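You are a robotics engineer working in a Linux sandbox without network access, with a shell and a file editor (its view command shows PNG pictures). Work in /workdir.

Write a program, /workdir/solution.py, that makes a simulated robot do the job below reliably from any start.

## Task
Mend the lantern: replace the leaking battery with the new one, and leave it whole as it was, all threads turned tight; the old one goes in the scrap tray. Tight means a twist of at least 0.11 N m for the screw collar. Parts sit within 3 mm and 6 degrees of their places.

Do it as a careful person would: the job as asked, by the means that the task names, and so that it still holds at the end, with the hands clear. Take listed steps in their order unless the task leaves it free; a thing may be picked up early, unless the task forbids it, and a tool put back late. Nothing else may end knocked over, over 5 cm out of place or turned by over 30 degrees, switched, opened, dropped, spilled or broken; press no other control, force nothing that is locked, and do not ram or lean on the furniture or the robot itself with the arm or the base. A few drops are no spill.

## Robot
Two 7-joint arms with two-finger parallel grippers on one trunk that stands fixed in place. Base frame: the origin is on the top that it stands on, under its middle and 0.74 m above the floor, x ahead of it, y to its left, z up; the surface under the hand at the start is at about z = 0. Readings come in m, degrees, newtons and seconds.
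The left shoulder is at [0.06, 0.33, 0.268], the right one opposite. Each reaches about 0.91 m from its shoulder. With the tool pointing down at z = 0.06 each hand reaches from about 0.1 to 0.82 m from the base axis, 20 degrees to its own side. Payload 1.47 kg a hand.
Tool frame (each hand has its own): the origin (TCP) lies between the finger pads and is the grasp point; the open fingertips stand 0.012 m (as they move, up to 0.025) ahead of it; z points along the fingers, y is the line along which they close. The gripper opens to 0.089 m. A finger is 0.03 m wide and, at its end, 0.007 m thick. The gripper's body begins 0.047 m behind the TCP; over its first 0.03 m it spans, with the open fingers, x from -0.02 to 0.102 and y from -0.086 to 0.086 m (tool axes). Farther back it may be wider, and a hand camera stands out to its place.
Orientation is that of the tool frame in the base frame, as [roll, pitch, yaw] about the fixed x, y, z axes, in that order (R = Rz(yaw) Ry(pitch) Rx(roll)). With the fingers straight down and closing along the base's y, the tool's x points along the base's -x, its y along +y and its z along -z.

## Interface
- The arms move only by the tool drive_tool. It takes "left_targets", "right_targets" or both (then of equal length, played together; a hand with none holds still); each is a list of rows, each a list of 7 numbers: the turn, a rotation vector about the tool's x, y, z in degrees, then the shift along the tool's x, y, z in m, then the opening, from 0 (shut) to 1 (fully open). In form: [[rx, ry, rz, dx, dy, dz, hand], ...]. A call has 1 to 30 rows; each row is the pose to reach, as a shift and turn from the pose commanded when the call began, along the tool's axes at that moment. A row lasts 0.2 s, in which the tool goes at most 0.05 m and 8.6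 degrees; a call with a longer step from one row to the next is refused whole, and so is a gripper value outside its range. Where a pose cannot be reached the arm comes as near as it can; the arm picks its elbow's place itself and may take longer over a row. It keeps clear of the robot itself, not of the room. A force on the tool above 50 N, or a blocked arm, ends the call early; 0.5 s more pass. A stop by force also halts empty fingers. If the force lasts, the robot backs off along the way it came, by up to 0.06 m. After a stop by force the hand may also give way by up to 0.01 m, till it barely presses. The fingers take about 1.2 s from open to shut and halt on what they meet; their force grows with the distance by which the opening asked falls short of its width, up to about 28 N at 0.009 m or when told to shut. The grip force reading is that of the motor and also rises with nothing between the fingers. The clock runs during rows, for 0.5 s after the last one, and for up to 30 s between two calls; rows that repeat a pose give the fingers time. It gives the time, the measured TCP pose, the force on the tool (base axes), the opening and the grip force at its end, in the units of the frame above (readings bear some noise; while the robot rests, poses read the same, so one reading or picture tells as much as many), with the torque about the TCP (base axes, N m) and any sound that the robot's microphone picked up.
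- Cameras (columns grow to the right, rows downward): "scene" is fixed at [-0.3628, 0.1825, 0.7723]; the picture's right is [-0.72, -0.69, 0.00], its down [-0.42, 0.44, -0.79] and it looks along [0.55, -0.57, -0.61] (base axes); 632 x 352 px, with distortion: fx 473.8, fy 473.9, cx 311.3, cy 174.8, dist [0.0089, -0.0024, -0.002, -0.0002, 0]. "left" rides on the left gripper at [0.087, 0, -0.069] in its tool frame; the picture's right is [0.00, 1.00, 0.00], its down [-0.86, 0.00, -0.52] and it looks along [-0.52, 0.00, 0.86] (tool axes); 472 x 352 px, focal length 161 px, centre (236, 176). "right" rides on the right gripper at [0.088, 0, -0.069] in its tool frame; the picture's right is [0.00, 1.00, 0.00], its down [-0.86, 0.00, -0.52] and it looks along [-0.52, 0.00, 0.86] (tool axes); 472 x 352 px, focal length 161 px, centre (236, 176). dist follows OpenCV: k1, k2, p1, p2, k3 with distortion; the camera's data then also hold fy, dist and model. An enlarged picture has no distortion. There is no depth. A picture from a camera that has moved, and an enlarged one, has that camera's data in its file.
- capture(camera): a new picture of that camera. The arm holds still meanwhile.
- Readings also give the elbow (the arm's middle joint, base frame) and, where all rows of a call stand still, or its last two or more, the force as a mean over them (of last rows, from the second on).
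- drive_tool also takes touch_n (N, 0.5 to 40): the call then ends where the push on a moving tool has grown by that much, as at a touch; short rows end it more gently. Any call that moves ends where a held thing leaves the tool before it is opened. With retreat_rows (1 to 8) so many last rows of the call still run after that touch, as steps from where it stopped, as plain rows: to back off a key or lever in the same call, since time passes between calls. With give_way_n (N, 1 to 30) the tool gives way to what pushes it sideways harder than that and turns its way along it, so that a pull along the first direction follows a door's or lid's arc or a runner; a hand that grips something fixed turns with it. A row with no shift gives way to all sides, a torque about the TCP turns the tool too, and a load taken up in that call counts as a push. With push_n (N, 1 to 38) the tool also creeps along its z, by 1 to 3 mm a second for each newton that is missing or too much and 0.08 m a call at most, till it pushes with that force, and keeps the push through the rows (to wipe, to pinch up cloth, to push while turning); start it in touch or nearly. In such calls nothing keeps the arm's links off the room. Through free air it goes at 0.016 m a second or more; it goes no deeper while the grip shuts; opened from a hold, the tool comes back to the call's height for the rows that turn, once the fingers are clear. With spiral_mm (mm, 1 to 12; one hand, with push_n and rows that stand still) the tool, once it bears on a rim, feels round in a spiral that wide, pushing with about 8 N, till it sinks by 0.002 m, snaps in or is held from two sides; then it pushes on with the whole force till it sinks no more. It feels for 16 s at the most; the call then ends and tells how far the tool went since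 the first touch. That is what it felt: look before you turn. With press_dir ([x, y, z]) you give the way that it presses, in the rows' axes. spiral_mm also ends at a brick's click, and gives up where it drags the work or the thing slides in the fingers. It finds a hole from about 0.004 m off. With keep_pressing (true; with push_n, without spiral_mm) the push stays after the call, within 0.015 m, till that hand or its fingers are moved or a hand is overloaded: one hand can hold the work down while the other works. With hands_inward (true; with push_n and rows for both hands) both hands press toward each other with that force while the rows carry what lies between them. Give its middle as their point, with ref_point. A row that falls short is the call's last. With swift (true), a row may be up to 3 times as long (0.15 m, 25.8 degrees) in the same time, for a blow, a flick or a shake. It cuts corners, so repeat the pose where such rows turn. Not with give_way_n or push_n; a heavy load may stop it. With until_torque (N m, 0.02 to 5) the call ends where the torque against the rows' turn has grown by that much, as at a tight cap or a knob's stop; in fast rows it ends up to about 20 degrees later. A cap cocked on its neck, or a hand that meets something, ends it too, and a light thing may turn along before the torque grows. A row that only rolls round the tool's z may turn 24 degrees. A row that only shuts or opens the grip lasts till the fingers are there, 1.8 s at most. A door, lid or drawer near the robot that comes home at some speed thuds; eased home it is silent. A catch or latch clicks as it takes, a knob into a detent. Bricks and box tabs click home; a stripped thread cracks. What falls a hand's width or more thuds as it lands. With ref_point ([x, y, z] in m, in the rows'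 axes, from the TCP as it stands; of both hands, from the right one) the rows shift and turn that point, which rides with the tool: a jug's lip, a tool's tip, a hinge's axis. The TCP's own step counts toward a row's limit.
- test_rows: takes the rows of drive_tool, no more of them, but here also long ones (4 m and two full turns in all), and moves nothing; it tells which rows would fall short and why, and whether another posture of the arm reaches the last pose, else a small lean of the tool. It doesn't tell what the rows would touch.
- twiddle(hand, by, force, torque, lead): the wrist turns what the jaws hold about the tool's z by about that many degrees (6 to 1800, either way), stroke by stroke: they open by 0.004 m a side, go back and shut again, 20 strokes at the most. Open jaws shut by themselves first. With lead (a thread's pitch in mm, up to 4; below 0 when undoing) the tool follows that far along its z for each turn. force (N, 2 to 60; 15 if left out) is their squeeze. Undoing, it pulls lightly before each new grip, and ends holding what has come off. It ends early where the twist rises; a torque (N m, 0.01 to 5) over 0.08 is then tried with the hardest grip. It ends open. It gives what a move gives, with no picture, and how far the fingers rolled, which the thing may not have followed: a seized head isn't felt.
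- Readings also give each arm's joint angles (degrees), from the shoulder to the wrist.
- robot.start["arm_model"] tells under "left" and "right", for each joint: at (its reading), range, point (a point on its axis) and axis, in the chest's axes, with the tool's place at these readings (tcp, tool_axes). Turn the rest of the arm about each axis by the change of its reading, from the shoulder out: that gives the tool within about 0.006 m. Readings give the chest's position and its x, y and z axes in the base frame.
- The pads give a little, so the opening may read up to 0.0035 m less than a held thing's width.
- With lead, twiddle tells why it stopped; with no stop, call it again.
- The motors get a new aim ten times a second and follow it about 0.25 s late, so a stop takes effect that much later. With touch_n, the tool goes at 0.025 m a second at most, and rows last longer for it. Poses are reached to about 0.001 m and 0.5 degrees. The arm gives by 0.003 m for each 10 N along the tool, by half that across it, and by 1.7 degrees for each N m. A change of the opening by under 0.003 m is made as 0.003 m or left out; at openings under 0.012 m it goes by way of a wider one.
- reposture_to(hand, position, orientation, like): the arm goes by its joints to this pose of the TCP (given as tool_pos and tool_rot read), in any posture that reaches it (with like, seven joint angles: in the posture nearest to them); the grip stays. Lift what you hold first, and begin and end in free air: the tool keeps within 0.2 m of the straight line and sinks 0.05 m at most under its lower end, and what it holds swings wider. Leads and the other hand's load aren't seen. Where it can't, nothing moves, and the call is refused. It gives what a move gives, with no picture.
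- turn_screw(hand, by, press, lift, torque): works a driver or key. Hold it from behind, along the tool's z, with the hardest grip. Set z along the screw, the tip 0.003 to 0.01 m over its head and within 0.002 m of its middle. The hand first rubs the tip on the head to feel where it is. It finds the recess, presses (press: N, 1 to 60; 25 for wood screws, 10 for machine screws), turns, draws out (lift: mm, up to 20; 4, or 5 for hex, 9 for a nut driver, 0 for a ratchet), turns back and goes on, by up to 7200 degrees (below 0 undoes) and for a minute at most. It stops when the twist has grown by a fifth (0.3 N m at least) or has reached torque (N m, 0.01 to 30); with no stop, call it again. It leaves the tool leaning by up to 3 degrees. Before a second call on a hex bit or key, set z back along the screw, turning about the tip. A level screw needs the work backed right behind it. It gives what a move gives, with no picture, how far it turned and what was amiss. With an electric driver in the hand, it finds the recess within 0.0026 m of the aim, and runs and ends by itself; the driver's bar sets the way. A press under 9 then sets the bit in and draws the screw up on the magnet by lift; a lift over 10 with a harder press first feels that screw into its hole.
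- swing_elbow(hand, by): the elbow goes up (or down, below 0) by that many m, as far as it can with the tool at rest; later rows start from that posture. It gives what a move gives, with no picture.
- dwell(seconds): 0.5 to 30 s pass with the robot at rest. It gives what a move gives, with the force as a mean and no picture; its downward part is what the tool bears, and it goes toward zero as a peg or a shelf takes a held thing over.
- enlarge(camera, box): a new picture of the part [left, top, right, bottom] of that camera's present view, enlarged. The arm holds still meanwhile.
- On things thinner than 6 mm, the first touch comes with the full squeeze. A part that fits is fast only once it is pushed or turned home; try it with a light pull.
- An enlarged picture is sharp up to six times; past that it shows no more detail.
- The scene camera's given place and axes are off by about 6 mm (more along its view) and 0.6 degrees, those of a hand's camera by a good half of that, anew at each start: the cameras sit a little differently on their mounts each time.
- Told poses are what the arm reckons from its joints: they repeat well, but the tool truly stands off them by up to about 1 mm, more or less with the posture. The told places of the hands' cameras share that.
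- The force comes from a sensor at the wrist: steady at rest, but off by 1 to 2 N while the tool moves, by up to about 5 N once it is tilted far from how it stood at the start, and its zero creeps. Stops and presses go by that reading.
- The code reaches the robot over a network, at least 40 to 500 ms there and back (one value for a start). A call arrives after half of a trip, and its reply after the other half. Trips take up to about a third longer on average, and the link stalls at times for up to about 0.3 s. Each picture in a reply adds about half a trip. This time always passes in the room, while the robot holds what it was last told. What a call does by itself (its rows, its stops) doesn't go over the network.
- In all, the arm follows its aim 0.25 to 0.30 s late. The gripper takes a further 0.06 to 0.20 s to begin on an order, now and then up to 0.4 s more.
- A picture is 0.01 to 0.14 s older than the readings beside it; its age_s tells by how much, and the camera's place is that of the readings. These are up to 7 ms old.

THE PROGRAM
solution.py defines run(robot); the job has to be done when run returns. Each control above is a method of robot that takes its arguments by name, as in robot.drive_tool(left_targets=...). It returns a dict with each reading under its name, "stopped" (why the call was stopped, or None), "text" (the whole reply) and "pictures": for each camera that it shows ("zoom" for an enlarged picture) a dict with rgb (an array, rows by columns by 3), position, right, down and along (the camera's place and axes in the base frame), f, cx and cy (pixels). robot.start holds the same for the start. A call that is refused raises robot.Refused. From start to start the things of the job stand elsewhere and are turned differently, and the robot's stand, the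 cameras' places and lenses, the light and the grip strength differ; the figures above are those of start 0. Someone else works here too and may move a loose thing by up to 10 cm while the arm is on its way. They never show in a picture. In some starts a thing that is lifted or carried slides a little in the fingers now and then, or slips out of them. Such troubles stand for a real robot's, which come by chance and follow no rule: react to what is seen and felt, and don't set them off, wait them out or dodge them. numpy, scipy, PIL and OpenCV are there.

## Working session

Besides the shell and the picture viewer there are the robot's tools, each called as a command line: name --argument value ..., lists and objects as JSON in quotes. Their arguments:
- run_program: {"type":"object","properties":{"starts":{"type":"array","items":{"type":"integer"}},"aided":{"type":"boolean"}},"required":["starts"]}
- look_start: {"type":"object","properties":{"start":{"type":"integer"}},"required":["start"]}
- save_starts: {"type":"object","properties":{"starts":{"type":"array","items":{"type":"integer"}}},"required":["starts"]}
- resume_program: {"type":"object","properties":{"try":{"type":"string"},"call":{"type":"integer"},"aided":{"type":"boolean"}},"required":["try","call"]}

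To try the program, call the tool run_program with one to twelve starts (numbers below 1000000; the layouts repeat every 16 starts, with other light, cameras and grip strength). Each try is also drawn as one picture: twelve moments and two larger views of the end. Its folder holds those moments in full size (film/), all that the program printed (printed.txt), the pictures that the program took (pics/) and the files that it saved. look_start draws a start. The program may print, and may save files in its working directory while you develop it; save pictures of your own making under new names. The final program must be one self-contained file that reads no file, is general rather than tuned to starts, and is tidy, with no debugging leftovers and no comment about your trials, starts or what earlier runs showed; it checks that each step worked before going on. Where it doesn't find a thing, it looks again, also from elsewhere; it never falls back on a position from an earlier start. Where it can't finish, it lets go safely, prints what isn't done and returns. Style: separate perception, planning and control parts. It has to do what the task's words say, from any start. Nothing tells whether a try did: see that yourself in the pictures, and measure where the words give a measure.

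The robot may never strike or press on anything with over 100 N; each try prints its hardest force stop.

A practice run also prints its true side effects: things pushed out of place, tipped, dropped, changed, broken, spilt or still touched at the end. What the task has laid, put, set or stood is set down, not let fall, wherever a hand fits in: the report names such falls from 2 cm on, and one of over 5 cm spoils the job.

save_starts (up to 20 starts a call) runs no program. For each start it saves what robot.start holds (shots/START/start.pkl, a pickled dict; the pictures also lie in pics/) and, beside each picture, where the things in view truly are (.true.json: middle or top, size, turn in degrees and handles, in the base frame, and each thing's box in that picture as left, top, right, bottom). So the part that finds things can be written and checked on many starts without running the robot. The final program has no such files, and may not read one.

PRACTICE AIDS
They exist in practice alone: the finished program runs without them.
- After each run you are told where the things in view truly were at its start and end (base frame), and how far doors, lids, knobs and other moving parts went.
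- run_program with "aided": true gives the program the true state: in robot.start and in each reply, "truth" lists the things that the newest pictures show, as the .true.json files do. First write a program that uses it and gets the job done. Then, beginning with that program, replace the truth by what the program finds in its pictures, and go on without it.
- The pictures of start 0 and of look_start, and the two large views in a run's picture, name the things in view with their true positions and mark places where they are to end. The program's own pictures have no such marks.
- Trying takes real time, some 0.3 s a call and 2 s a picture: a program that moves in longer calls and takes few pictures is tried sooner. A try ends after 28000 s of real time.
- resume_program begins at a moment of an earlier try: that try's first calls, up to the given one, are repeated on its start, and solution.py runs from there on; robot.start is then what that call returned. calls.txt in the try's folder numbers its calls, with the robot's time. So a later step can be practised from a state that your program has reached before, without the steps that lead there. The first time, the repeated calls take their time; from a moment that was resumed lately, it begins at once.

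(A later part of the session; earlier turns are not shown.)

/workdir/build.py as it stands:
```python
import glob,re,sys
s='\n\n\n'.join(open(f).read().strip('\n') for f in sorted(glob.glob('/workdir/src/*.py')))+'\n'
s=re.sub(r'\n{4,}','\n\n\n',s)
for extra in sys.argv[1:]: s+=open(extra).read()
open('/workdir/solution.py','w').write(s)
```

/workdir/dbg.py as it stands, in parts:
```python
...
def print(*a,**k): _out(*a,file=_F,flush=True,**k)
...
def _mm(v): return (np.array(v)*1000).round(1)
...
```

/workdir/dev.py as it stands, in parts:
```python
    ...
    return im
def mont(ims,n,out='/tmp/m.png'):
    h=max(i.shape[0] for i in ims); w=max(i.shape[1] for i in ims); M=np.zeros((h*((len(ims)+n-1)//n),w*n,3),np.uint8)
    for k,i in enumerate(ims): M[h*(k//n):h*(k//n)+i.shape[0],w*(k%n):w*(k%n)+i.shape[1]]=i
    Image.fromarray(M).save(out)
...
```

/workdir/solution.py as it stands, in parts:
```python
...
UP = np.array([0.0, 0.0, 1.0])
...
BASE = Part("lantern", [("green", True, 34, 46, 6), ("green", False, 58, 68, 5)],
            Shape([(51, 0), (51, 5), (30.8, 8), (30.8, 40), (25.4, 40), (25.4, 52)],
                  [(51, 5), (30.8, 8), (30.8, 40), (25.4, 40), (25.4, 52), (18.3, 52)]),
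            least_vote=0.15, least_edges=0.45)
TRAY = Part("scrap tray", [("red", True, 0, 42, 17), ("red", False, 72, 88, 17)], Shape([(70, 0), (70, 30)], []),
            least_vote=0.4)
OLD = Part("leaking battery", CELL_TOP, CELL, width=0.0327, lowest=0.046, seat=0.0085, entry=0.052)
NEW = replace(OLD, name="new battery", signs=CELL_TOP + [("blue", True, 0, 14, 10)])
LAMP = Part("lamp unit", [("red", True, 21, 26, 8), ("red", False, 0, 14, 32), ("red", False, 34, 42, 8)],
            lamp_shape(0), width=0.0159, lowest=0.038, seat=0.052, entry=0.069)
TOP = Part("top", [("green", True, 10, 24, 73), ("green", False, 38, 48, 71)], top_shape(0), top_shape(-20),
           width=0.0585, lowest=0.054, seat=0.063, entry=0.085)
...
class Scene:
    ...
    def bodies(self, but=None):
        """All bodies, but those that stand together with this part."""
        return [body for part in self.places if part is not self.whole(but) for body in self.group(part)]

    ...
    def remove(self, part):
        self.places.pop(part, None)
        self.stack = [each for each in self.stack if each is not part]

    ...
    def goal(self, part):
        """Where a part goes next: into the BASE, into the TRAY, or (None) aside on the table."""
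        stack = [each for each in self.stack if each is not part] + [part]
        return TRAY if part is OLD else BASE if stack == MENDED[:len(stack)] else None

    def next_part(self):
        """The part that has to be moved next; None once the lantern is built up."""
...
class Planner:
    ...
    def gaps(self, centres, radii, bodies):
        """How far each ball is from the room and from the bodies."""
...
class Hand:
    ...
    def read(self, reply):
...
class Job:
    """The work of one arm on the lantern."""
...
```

View /workdir/runs/024_start87/film.png

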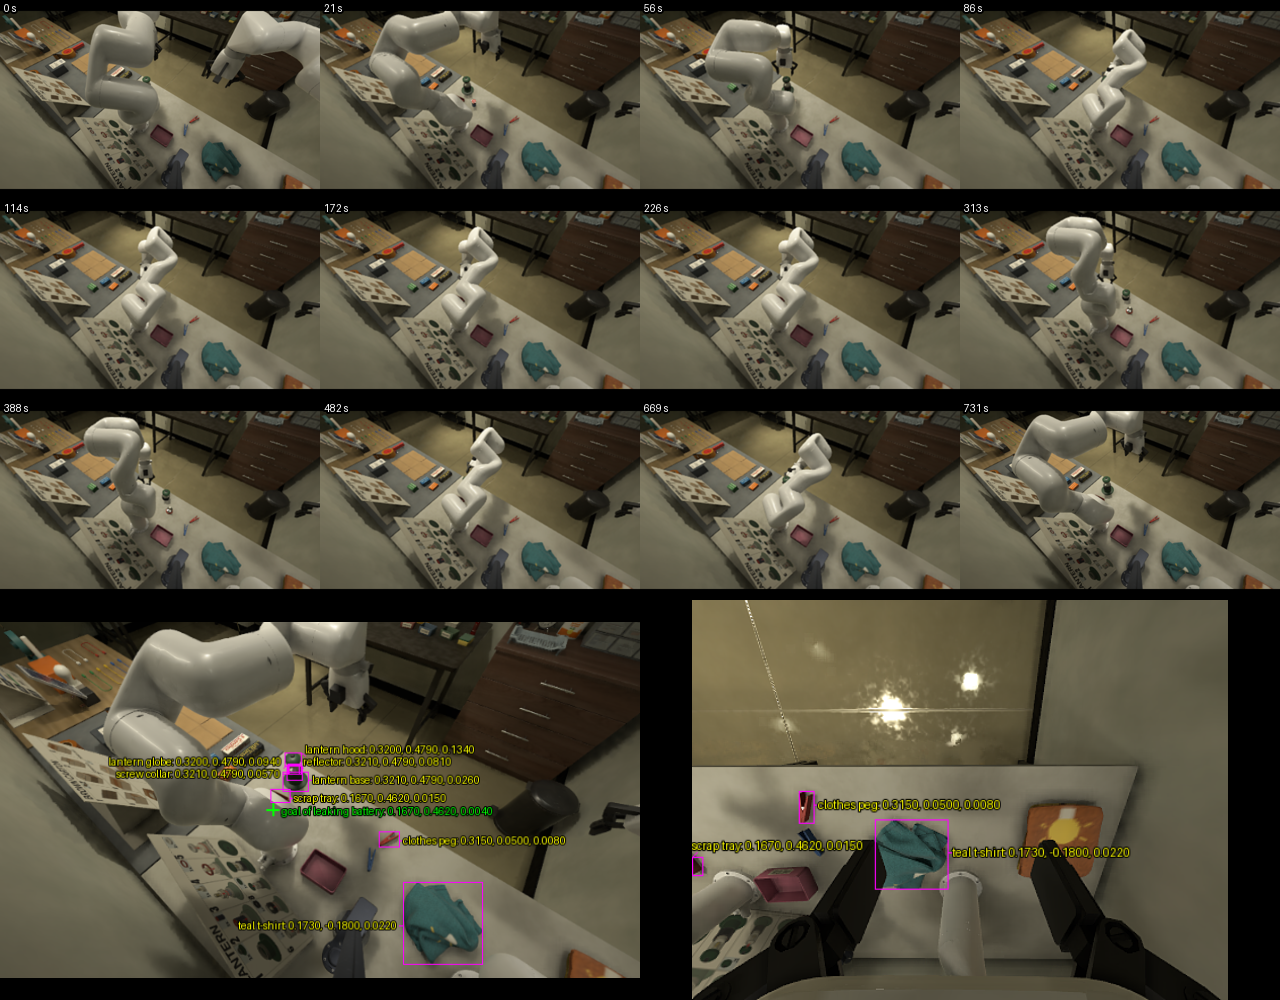

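```bash
cd /workdir; ls runs/024_start80/pics | grep png | tr '\n' ' '; echo; tail -5 runs/024_start80/calls.txt | cut -c1-200; grep -n "enlarge" runs/024_start80/calls.txt | wc -l
```

```text
000_left.png 000_right.png 000_scene.png 010_right.png 014_right.png 017_right.png 021_right.png 024_right.png 028_right.png 032_right.png 036_right.png 040_right.png 043_right.png 047_right.png 050_right.png 054_right.png 057_right.png 061_zoom.png 065_zoom.png 069_zoom.png 074_zoom.png 082_zoom.png 144_zoom.png 148_zoom.png 157_zoom.png 165_zoom.png 170_zoom.png 174_zoom.png 184_zoom.png 192_zoom.png 197_zoom.png 201_zoom.png 211_zoom.png 213_right.png 215_zoom.png 223_zoom.png 228_zoom.png 230_zoom.png 232_right.png 234_zoom.png 240_zoom.png 245_zoom.png 256_zoom.png 258_zoom.png 261_zoom.png 263_zoom.png 273_zoom.png 278_zoom.png 283_zoom.png 294_zoom.png 296_zoom.png 299_zoom.png 301_zoom.png 311_zoom.png 316_zoom.png 320_zoom.png 332_zoom.png 334_zoom.png 337_zoom.png 339_zoom.png 346_zoom.png 353_zoom.png 443_zoom.png 446_zoom.png 
396 779.0 s enlarge
397 780.1 s drive_tool
398 781.0 s drive_tool
399 782.0 s drive_tool
400 785.5 s reposture_to
45
```

```bash
cd /workdir; cat > /tmp/a.py <<'E'
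import glob,cv2,numpy as np
from PIL import Image
rows=[]
for s in (76,77,79,80,81,84,86):
    z=sorted(glob.glob(f'runs/024_start{s}/pics/*_zoom.png'))
    ims=[]
    for k in (-19,-12,-5,-2,-1):
        im=np.array(Image.open(z[k]).convert('RGB')); f=min(230/im.shape[1],170/im.shape[0]); im=cv2.resize(im,None,fx=f,fy=f,interpolation=cv2.INTER_AREA)
        c=np.zeros((172,232,3),np.uint8); c[:im.shape[0],:im.shape[1]]=im; cv2.putText(c,f'{s}:{z[k][-12:-9]}',(2,12),0,0.45,(255,255,0),1); ims.append(c)
    rows.append(np.hstack(ims))
Image.fromarray(np.vstack(rows)).save('/tmp/m.png')
E
python /tmp/a.py
```

```text
(no output)
```

View /tmp/m.png

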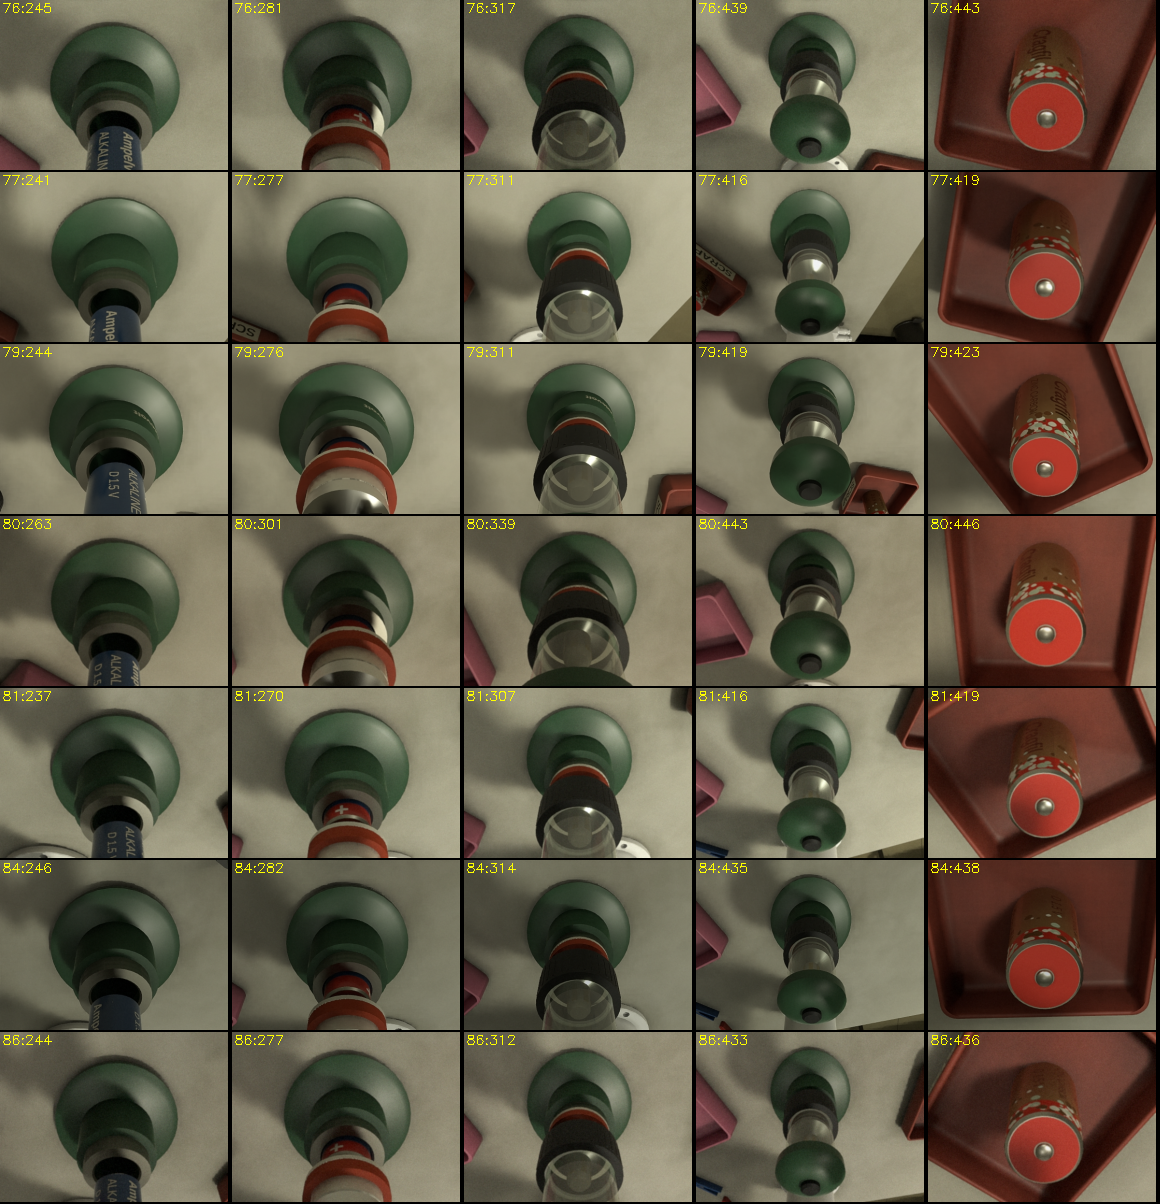

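```bash
cd /workdir; cat > inj3.py <<'E'

_CASE=[None]; _R=[None]
def _displace(job,thing):
    sc=job.scene; true=sc.places[thing]
    spots=job.grid[job.bare>0.02]; d=np.linalg.norm(spots-true*[1,1,0],axis=1); r=np.linalg.norm(spots-job.arm.foot,axis=1)
    gap=job.planner.gaps(spots+0.03*UP,thing.shape.radius,sc.bodies(but=thing))
    ok=np.flatnonzero((d>0.05)&(d<0.1)&(r>0.17)&(r<0.36)&(gap>0.025))
    if not len(ok): print('INJECT none',thing.name); return
    sc.places[thing]=spots[_R[0].choice(ok)].copy(); print('INJECT move',thing.name,_mm(sc.places[thing]-true))
_step=Job.step
def _step_move(self):
    sc=self.scene
    if _R[0] is None:
        _R[0]=np.random.default_rng(int(self.hand.robot.start['pictures']['scene']['rgb'].sum()))
        cases=[(TRAY,OLD,TRAY),(LAMP,LAMP,BASE),(TOP,TOP,BASE),(BASE,NEW,BASE),(BASE,LAMP,None),(NEW,NEW,BASE),(BASE,TOP,None)]
        _CASE[0]=[cases[k] for k in _R[0].permutation(7)[:3]]
    if not self.hold and not sc.missing:
        part=sc.next_part()
        for case in _CASE[0]:
            if part is case[1] and sc.goal(part) is case[2]:
                _CASE[0].remove(case); _displace(self,case[0]); break
    return _step(self)
Job.step=_step_move
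E
python build.py dbg.py inj3.py; python -c "import ast;ast.parse(open('solution.py').read())"
```

```text
(no output)
```

run_program --starts '[16,17,18,19,20,21,22,23]' --aided true

```text
start 16: the program ran to its end; ended at 777 s after 411 calls; force stops 0; side effects: none; picture: runs/025_start16/film.png
truly, at the start (base frame, m): lantern base middle [0.295, -0.372, 0.026], turned -124.0 degrees; new battery middle [0.159, -0.344, 0.031], turned 20.0 degrees; lamp unit middle [0.295, -0.372, 0.082], turned -124.0 degrees; reflector middle [0.295, -0.372, 0.081], turned -124.0 degrees; lantern globe middle [0.295, -0.372, 0.094], turned -124.0 degrees; screw collar middle [0.295, -0.372, 0.057], turned -124.0 degrees; lantern hood middle [0.295, -0.372, 0.134], turned -124.0 degrees; scrap tray top [0.012, -0.524, 0.004], turned 75.0 degrees; lantern leaflet middle [0.495, -0.44, 0.133], turned -89.0 degrees; peg tub middle [0.265, -0.21, 0.02], turned -86.0 degrees; teal t-shirt middle [0.177, 0.13, 0.022], its own corners (two of the hem, then the upper outer ends) [[0.126, 0.107, 0.003], [0.181, 0.136, 0.002], [0.209, 0.068, 0.001], [0.133, 0.245, 0.002]], the middle of its top edge [0.222, 0.165, 0.002], 22% lying open; clothes peg middle [0.135, -0.11, 0.008], turned 22.0 degrees
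truly, at the end (base frame, m): lantern base middle [0.295, -0.371, 0.026], turned -129.0 degrees; lamp unit middle [0.295, -0.371, 0.082], turned -124.0 degrees; reflector middle [0.295, -0.371, 0.081], turned -127.0 degrees; lantern globe middle [0.294, -0.371, 0.094], turned -129.0 degrees; screw collar middle [0.295, -0.371, 0.057], turned -93.0 degrees; lantern hood middle [0.294, -0.371, 0.134], turned -129.0 degrees; leaking battery middle [0.011, -0.522, 0.035], turned 143.0 degrees; scrap tray top [0.012, -0.524, 0.004], turned 75.0 degrees; lantern leaflet middle [0.495, -0.44, 0.133], turned -89.0 degrees; peg tub middle [0.265, -0.21, 0.02], turned -86.0 degrees; teal t-shirt middle [0.177, 0.13, 0.022], its own corners (two of the hem, then the upper outer ends) [[0.126, 0.107, 0.003], [0.181, 0.136, 0.002], [0.209, 0.068, 0.001], [0.133, 0.245, 0.002]], the middle of its top edge [0.222, 0.165, 0.002], 22% lying open
[411] ['INJECT move lantern [-54.6 -61.5   0. ]', 'the lantern has moved', 'INJECT move lantern [ 44.2 -77.9   0. ]', 'the lamp unit has moved', 'INJECT move new battery [ 49.7 -78.7   0. ]', 'the new battery has moved', 'The lantern is mended.']

start 17: the program ran to its end; ended at 759 s after 394 calls; force stops 0; side effects: none; picture: runs/025_start17/film.png
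truly, at the start (base frame, m): lantern base middle [0.203, -0.407, 0.026], turned -134.0 degrees; new battery middle [0.063, -0.495, 0.031], turned 86.0 degrees; lamp unit middle [0.203, -0.407, 0.082], turned -134.0 degrees; reflector middle [0.203, -0.407, 0.081], turned -134.0 degrees; lantern globe middle [0.203, -0.407, 0.094], turned -134.0 degrees; screw collar middle [0.203, -0.407, 0.057], turned -134.0 degrees; lantern hood middle [0.203, -0.407, 0.134], turned -134.0 degrees; scrap tray top [0.18, -0.573, 0.004], turned -125.0 degrees; torch box middle [0.045, -0.77, 0.019], turned -2.0 degrees; cell box middle [0.18, -0.77, 0.012], turned 5.0 degrees; candle box middle [0.05, -0.86, 0.015], turned 2.0 degrees; night lamp box middle [0.19, -0.86, 0.02], turned -4.0 degrees; scrap tray middle [0.18, -0.573, 0.015], turned -125.0 degrees; peg tub middle [0.265, -0.21, 0.02], turned -86.0 degrees; adaptor box middle [0.295, -0.89, 0.02], turned -86.0 degrees; lantern leaflet middle [0.48, -0.353, 0.133], turned -87.0 degrees
truly, at the end (base frame, m): lantern base middle [0.205, -0.405, 0.026], turned -139.0 degrees; lamp unit middle [0.206, -0.405, 0.082], turned -140.0 degrees; reflector middle [0.206, -0.405, 0.081], turned -141.0 degrees; lantern globe middle [0.206, -0.405, 0.094], turned -139.0 degrees; screw collar middle [0.205, -0.405, 0.057], turned -108.0 degrees; lantern hood middle [0.206, -0.405, 0.134], turned -139.0 degrees; leaking battery middle [0.177, -0.569, 0.035], turned -168.0 degrees; scrap tray top [0.18, -0.573, 0.004], turned -125.0 degrees; lantern leaflet middle [0.48, -0.353, 0.133], turned -87.0 degrees; peg tub middle [0.265, -0.21, 0.02], turned -86.0 degrees; teal t-shirt middle [0.177, 0.13, 0.022], its own corners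 (two of the hem, then the upper outer ends) [[0.126, 0.107, 0.003], [0.181, 0.136, 0.002], [0.209, 0.068, 0.001], [0.133, 0.245, 0.002]], the middle of its top edge [0.222, 0.165, 0.002], 22% lying open
truly, parts that move: brown carton left wall turns from 90 (shut) to 0 (open) degrees: 2 at the start, 2 to 2 on the way, 2 at the end; brown carton left bottom flap turns from 90 (shut) to 0 (open) degrees: 0 at the start, 0 to 0 on the way, 0 at the end
[394] ['INJECT none lantern', 'INJECT none lantern', 'INJECT move top [ 7.4 87.7  0. ]', 'the top has moved', 'The lantern is mended.']

start 18: the program ran to its end; ended at 756 s after 424 calls; force stops 0; side effects: none; picture: runs/025_start18/film.png
truly, at the start (base frame, m): lantern base middle [0.298, 0.323, 0.026], turned 129.0 degrees; new battery middle [0.149, 0.561, 0.031], turned -179.0 degrees; lamp unit middle [0.298, 0.323, 0.082], turned 129.0 degrees; reflector middle [0.298, 0.323, 0.081], turned 129.0 degrees; lantern globe middle [0.298, 0.323, 0.094], turned 129.0 degrees; screw collar middle [0.298, 0.323, 0.057], turned 129.0 degrees; lantern hood middle [0.298, 0.323, 0.134], turned 129.0 degrees; scrap tray top [0.163, 0.465, 0.004], turned -171.0 degrees; clothes peg middle [0.315, 0.05, 0.008], turned 160.0 degrees; clothes peg middle [0.215, 0.06, 0.008], turned -158.0 degrees; torch box middle [0.305, 0.72, 0.019], turned 178.0 degrees; scrap tray middle [0.163, 0.465, 0.015], turned -171.0 degrees; cell box middle [0.17, 0.72, 0.012], turned -175.0 degrees; teal t-shirt middle [0.173, -0.18, 0.022], its own corners (two of the hem, then the upper outer ends) [[0.223, -0.157, 0.003], [0.169, -0.186, 0.002], [0.141, -0.118, 0.001], [0.217, -0.295, 0.002]], the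 middle of its top edge [0.128, -0.215, 0.002], 22% lying open; candle box middle [0.3, 0.81, 0.015], turned -178.0 degrees; peg tub middle [0.085, 0.16, 0.02], turned 94.0 degrees
truly, at the end (base frame, m): lantern base middle [0.298, 0.323, 0.026], turned 123.0 degrees; new battery middle [0.298, 0.323, 0.039], turned 105.0 degrees; lamp unit middle [0.297, 0.323, 0.082], turned 127.0 degrees; seal ring middle [0.297, 0.323, 0.059], turned 127.0 degrees; reflector middle [0.297, 0.323, 0.081], turned 128.0 degrees; lantern globe middle [0.298, 0.323, 0.094], turned 124.0 degrees; screw collar middle [0.298, 0.323, 0.057], turned 148.0 degrees; lantern hood middle [0.298, 0.323, 0.134], turned 124.0 degrees; leaking battery middle [0.161, 0.461, 0.035], turned -177.0 degrees; scrap tray top [0.163, 0.465, 0.004], turned -171.0 degrees; teal t-shirt middle [0.173, -0.18, 0.022], its own corners (two of the hem, then the upper outer ends) [[0.223, -0.157, 0.003], [0.169, -0.186, 0.002], [0.141, -0.118, 0.001], [0.217, -0.295, 0.002]], the middle of its top edge [0.128, -0.215, 0.002], 22% lying open; scrap tray middle [0.163, 0.465, 0.015], turned -171.0 degrees; clothes peg middle [0.315, 0.05, 0.008], turned 160.0 degrees
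truly, parts that move: brown carton left top flap turns from 90 (shut) to 0 (open) degrees: 0 at the start, 0 to 0 on the way, 0 at the end
[424] ['the lamp unit has slipped out', 'INJECT none scrap tray', 'INJECT move lantern [90.7 18.6  0. ]', 'the lantern has moved', 'INJECT move lamp unit [-52.4 -31.9   0. ]', 'the lamp unit has moved', 'The lantern is mended.']

start 19: the program ran to its end; ended at 720 s after 411 calls; force stops 0; side effects: none; picture: runs/025_start19/film.png
truly, at the start (base frame, m): lantern base middle [0.201, 0.382, 0.026], turned 75.0 degrees; new battery middle [0.143, 0.485, 0.031], turned 149.0 degrees; lamp unit middle [0.201, 0.382, 0.082], turned 75.0 degrees; reflector middle [0.201, 0.382, 0.081], turned 75.0 degrees; lantern globe middle [0.201, 0.382, 0.094], turned 75.0 degrees; screw collar middle [0.201, 0.382, 0.057], turned 75.0 degrees; lantern hood middle [0.201, 0.382, 0.134], turned 75.0 degrees; scrap tray top [0.338, 0.544, 0.004], turned -86.0 degrees; clothes peg middle [0.315, 0.05, 0.008], turned 160.0 degrees; adaptor box middle [0.055, 0.84, 0.02], turned 94.0 degrees; night lamp box middle [0.16, 0.81, 0.02], turned 176.0 degrees; cell box middle [0.17, 0.72, 0.012], turned -175.0 degrees; clothes peg middle [0.215, 0.06, 0.008], turned -158.0 degrees; carton leaflet middle [-0.154, 0.93, 0.133], turned 90.0 degrees; torch box middle [0.305, 0.72, 0.019], turned 178.0 degrees; candle box middle [0.3, 0.81, 0.015], turned -178.0 degrees
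truly, at the end (base frame, m): lantern base middle [0.201, 0.382, 0.026], turned 75.0 degrees; lamp unit middle [0.201, 0.382, 0.082], turned 75.0 degrees; seal ring middle [0.201, 0.382, 0.059], turned 75.0 degrees; reflector middle [0.201, 0.382, 0.081], turned 75.0 degrees; lantern globe middle [0.201, 0.382, 0.094], turned 74.0 degrees; screw collar middle [0.201, 0.382, 0.057], turned 104.0 degrees; lantern hood middle [0.201, 0.382, 0.134], turned 74.0 degrees; leaking battery middle [0.336, 0.543, 0.035], turned 93.0 degrees; scrap tray top [0.338, 0.544, 0.004], turned -86.0 degrees; scrap tray middle [0.338, 0.544, 0.015], turned -86.0 degrees; teal t-shirt middle [0.173, -0.18, 0.022], its own corners (two of the hem, then the upper outer ends) [[0.223, -0.157, 0.003], [0.169, -0.186, 0.002], [0.141, -0.118, 0.001], [0.217, -0.295, 0.002]], the middle of its top edge [0.128, -0.215, 0.002], 22% lying open; clothes peg middle [0.315, 0.05, 0.008], turned 160.0 degrees
truly, parts that move: brown carton left top flap turns from 90 (shut) to 0 (open) degrees: 0 at the start, 0 to 0 on the way, 0 at the end
[411] ['INJECT move lantern [ 43.6 -79.5   0. ]', 'the lamp unit has moved', 'INJECT move new battery [45.3 45.   0. ]', 'the new battery has moved', 'INJECT move top [  4.  -87.2   0. ]', 'the top has moved', 'The lantern is mended.']

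start 20: the program ran to its end; ended at 867 s after 448 calls; force stops 0; side effects: none; picture: runs/025_start20/film.png
truly, at the start (base frame, m): lantern base middle [0.204, -0.385, 0.026], turned -74.0 degrees; new battery middle [0.245, -0.546, 0.031], turned -164.0 degrees; lamp unit middle [0.204, -0.385, 0.082], turned -74.0 degrees; reflector middle [0.204, -0.385, 0.081], turned -74.0 degrees; lantern globe middle [0.204, -0.385, 0.094], turned -74.0 degrees; screw collar middle [0.204, -0.385, 0.057], turned -74.0 degrees; lantern hood middle [0.204, -0.385, 0.134], turned -74.0 degrees; scrap tray top [0.065, -0.619, 0.004], turned -177.0 degrees; torch box middle [0.045, -0.77, 0.019], turned -2.0 degrees; cell box middle [0.18, -0.77, 0.012], turned 5.0 degrees; scrap tray middle [0.065, -0.619, 0.015], turned -177.0 degrees; candle box middle [0.05, -0.86, 0.015], turned 2.0 degrees; night lamp box middle [0.19, -0.86, 0.02], turned -4.0 degrees; peg tub middle [0.265, -0.21, 0.02], turned -86.0 degrees; lantern leaflet middle [0.438, -0.376, 0.133], turned -87.0 degrees; teal t-shirt middle [0.177, 0.13, 0.022], its own corners (two of the hem, then the upper outer ends) [[0.126, 0.107, 0.003], [0.181, 0.136, 0.002], [0.209, 0.068, 0.001], [0.133, 0.245, 0.002]], the middle of its top edge [0.222, 0.165, 0.002], 22% lying open
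truly, at the end (base frame, m): lantern base middle [0.205, -0.384, 0.026], turned -79.0 degrees; reflector middle [0.205, -0.384, 0.081], turned -79.0 degrees; lantern globe middle [0.205, -0.384, 0.094], turned -79.0 degrees; screw collar middle [0.205, -0.384, 0.057], turned -37.0 degrees; lantern hood middle [0.205, -0.384, 0.134], turned -79.0 degrees; leaking battery middle [0.065, -0.615, 0.035], turned -142.0 degrees; scrap tray top [0.065, -0.619, 0.004], turned -177.0 degrees; lantern leaflet middle [0.438, -0.376, 0.133], turned -87.0 degrees; peg tub middle [0.265, -0.21, 0.02], turned -86.0 degrees; teal t-shirt middle [0.177, 0.13, 0.022], its own corners (two of the hem, then the upper outer ends) [[0.126, 0.107, 0.003], [0.181, 0.136, 0.002], [0.209, 0.068, 0.001], [0.133, 0.245, 0.002]], the middle of its top edge [0.222, 0.165, 0.002], 22% lying open
[448] ['INJECT move lantern [-20.2 -84.5   0. ]', 'the lamp unit has moved', 'INJECT move lamp unit [-96.1 -19.8   0. ]', 'the lamp unit has moved', 'INJECT move top [-84.3 -36.    0. ]', 'the top has moved', 'The lantern is mended.']

start 21: the program ran to its end; ended at 837 s after 418 calls; force stops 0; side effects: none; picture: runs/025_start21/film.png
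truly, at the start (base frame, m): lantern base middle [0.217, 0.301, 0.026], turned 114.0 degrees; new battery middle [0.285, 0.427, 0.031], turned 90.0 degrees; lamp unit middle [0.217, 0.301, 0.082], turned 114.0 degrees; reflector middle [0.217, 0.301, 0.081], turned 114.0 degrees; lantern globe middle [0.217, 0.301, 0.094], turned 114.0 degrees; screw collar middle [0.217, 0.301, 0.057], turned 114.0 degrees; lantern hood middle [0.217, 0.301, 0.134], turned 114.0 degrees; scrap tray top [0.184, 0.507, 0.004], turned 175.0 degrees; clothes peg middle [0.315, 0.05, 0.008], turned 160.0 degrees; cell box middle [0.17, 0.72, 0.012], turned -175.0 degrees; night lamp box middle [0.16, 0.81, 0.02], turned 176.0 degrees; clothes peg middle [0.215, 0.06, 0.008], turned -158.0 degrees; torch box middle [0.305, 0.72, 0.019], turned 178.0 degrees; candle box middle [0.3, 0.81, 0.015], turned -178.0 degrees; adaptor box middle [0.055, 0.84, 0.02], turned 94.0 degrees; scrap tray middle [0.184, 0.507, 0.015], turned 175.0 degrees
truly, at the end (base frame, m): lantern base middle [0.217, 0.301, 0.026], turned 111.0 degrees; lamp unit middle [0.217, 0.301, 0.082], turned 114.0 degrees; seal ring middle [0.217, 0.301, 0.059], turned 113.0 degrees; reflector middle [0.218, 0.3, 0.081], turned 110.0 degrees; lantern globe middle [0.217, 0.301, 0.094], turned 110.0 degrees; screw collar middle [0.217, 0.301, 0.057], turned 143.0 degrees; lantern hood middle [0.217, 0.301, 0.134], turned 110.0 degrees; leaking battery middle [0.182, 0.502, 0.035], turned -180.0 degrees; scrap tray top [0.184, 0.507, 0.004], turned 175.0 degrees; teal t-shirt middle [0.173, -0.18, 0.022], its own corners (two of the hem, then the upper outer ends) [[0.223, -0.157, 0.003], [0.169, -0.186, 0.002],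 [0.141, -0.118, 0.001], [0.217, -0.295, 0.002]], the middle of its top edge [0.128, -0.215, 0.002], 22% lying open; scrap tray middle [0.184, 0.507, 0.015], turned 175.0 degrees; clothes peg middle [0.315, 0.05, 0.008], turned 160.0 degrees
truly, parts that move: brown carton left top flap turns from 90 (shut) to 0 (open) degrees: 0 at the start, 0 to 0 on the way, 0 at the end
[418] ['INJECT move new battery [51.1 -4.6  0. ]', 'the new battery has moved', 'INJECT move lamp unit [-16.4  47.5   0. ]', 'the lamp unit has moved', 'INJECT move top [-27.8 -67.5   0. ]', 'the top has moved', 'The lantern is mended.']

start 22: the program ran to its end; ended at 816 s after 419 calls; force stops 0; side effects: none; picture: runs/025_start22/film.png
truly, at the start (base frame, m): lantern base middle [0.224, -0.383, 0.026], turned -42.0 degrees; new battery middle [0.073, -0.454, 0.031], turned 114.0 degrees; lamp unit middle [0.224, -0.383, 0.082], turned -42.0 degrees; reflector middle [0.224, -0.383, 0.081], turned -42.0 degrees; lantern globe middle [0.224, -0.383, 0.094], turned -42.0 degrees; screw collar middle [0.224, -0.383, 0.057], turned -42.0 degrees; lantern hood middle [0.224, -0.383, 0.134], turned -42.0 degrees; scrap tray top [0.172, -0.561, 0.004], turned 80.0 degrees; peg tub middle [0.265, -0.21, 0.02], turned -86.0 degrees; torch box middle [0.045, -0.77, 0.019], turned -2.0 degrees; lantern leaflet middle [0.485, -0.395, 0.133], turned -88.0 degrees; cell box middle [0.18, -0.77, 0.012], turned 5.0 degrees; candle box middle [0.05, -0.86, 0.015], turned 2.0 degrees; night lamp box middle [0.19, -0.86, 0.02], turned -4.0 degrees; teal t-shirt middle [0.177, 0.13, 0.022], its own corners (two of the hem, then the upper outer ends) [[0.126, 0.107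, 0.003], [0.181, 0.136, 0.002], [0.209, 0.068, 0.001], [0.133, 0.245, 0.002]], the middle of its top edge [0.222, 0.165, 0.002], 22% lying open; scrap tray middle [0.172, -0.561, 0.015], turned 80.0 degrees
truly, at the end (base frame, m): lantern base middle [0.225, -0.384, 0.026], turned -47.0 degrees; lamp unit middle [0.225, -0.383, 0.082], turned -46.0 degrees; reflector middle [0.224, -0.383, 0.081], turned -46.0 degrees; lantern globe middle [0.225, -0.384, 0.094], turned -47.0 degrees; screw collar middle [0.225, -0.384, 0.057], turned -18.0 degrees; lantern hood middle [0.225, -0.384, 0.134], turned -47.0 degrees; leaking battery middle [0.168, -0.559, 0.035], turned -89.0 degrees; scrap tray top [0.172, -0.561, 0.004], turned 80.0 degrees; lantern leaflet middle [0.485, -0.395, 0.133], turned -88.0 degrees; peg tub middle [0.265, -0.21, 0.02], turned -86.0 degrees; teal t-shirt middle [0.177, 0.13, 0.022], its own corners (two of the hem, then the upper outer ends) [[0.126, 0.107, 0.003], [0.181, 0.136, 0.002], [0.209, 0.068, 0.001], [0.133, 0.245, 0.002]], the middle of its top edge [0.222, 0.165, 0.002], 22% lying open
[419] ['INJECT move lantern [ 75.5 -35.    0. ]', 'the lantern has moved', 'INJECT move lantern [95.2  5.5  0. ]', 'the lamp unit has moved', 'INJECT move lamp unit [-24.   44.9   0. ]', 'the lamp unit has moved', 'The lantern is mended.']

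start 23: the program ran to its end; ended at 861 s after 417 calls; force stops 0; side effects: none; picture: runs/025_start23/film.png
truly, at the start (base frame, m): lantern base middle [0.32, 0.479, 0.026], turned 81.0 degrees; new battery middle [0.241, 0.348, 0.031], turned 6.0 degrees; lamp unit middle [0.32, 0.479, 0.082], turned 81.0 degrees; reflector middle [0.32, 0.479, 0.081], turned 81.0 degrees; lantern globe middle [0.32, 0.479, 0.094], turned 81.0 degrees; screw collar middle [0.32, 0.479, 0.057], turned 81.0 degrees; lantern hood middle [0.32, 0.479, 0.134], turned 81.0 degrees; scrap tray top [0.167, 0.462, 0.004], turned -171.0 degrees; scrap tray middle [0.167, 0.462, 0.015], turned -171.0 degrees; clothes peg middle [0.315, 0.05, 0.008], turned 160.0 degrees; torch box middle [0.305, 0.72, 0.019], turned 178.0 degrees; clothes peg middle [0.215, 0.06, 0.008], turned -158.0 degrees; cell box middle [0.17, 0.72, 0.012], turned -175.0 degrees; candle box middle [0.3, 0.81, 0.015], turned -178.0 degrees
truly, at the end (base frame, m): lantern base middle [0.32, 0.479, 0.026], turned 75.0 degrees; lamp unit middle [0.32, 0.479, 0.082], turned 75.0 degrees; seal ring middle [0.32, 0.479, 0.059], turned 75.0 degrees; reflector middle [0.32, 0.479, 0.081], turned 75.0 degrees; lantern globe middle [0.32, 0.479, 0.094], turned 75.0 degrees; screw collar middle [0.32, 0.479, 0.057], turned 107.0 degrees; lantern hood middle [0.32, 0.479, 0.134], turned 75.0 degrees; leaking battery middle [0.166, 0.459, 0.035], turned 98.0 degrees; scrap tray top [0.167, 0.462, 0.004], turned -171.0 degrees; teal t-shirt middle [0.173, -0.18, 0.022], its own corners (two of the hem, then the upper outer ends) [[0.223, -0.157, 0.003], [0.169, -0.186, 0.002], [0.141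, -0.118, 0.001], [0.217, -0.295, 0.002]], the middle of its top edge [0.128, -0.215, 0.002], 22% lying open; scrap tray middle [0.167, 0.462, 0.015], turned -171.0 degrees; clothes peg middle [0.315, 0.05, 0.008], turned 160.0 degrees
truly, parts that move: brown carton left top flap turns from 90 (shut) to 0 (open) degrees: 0 at the start, 0 to 0 on the way, 0 at the end
[417] ['INJECT move lantern [-0.2 75.3  0. ]', 'the lamp unit has moved', 'INJECT move scrap tray [-53.5  72.6   0. ]', 'the scrap tray has moved', 'INJECT move top [-63.9 -48.    0. ]', 'the top has moved', 'The lantern is mended.']
```

```bash
cd /workdir; python build.py; md5sum solution.py final_024.py; grep -c "INJECT\|_Spy\|truth" solution.py
```

```text
8643c837ce2f0aa7afb02239800bd9c2  solution.py
8643c837ce2f0aa7afb02239800bd9c2  final_024.py
0
```

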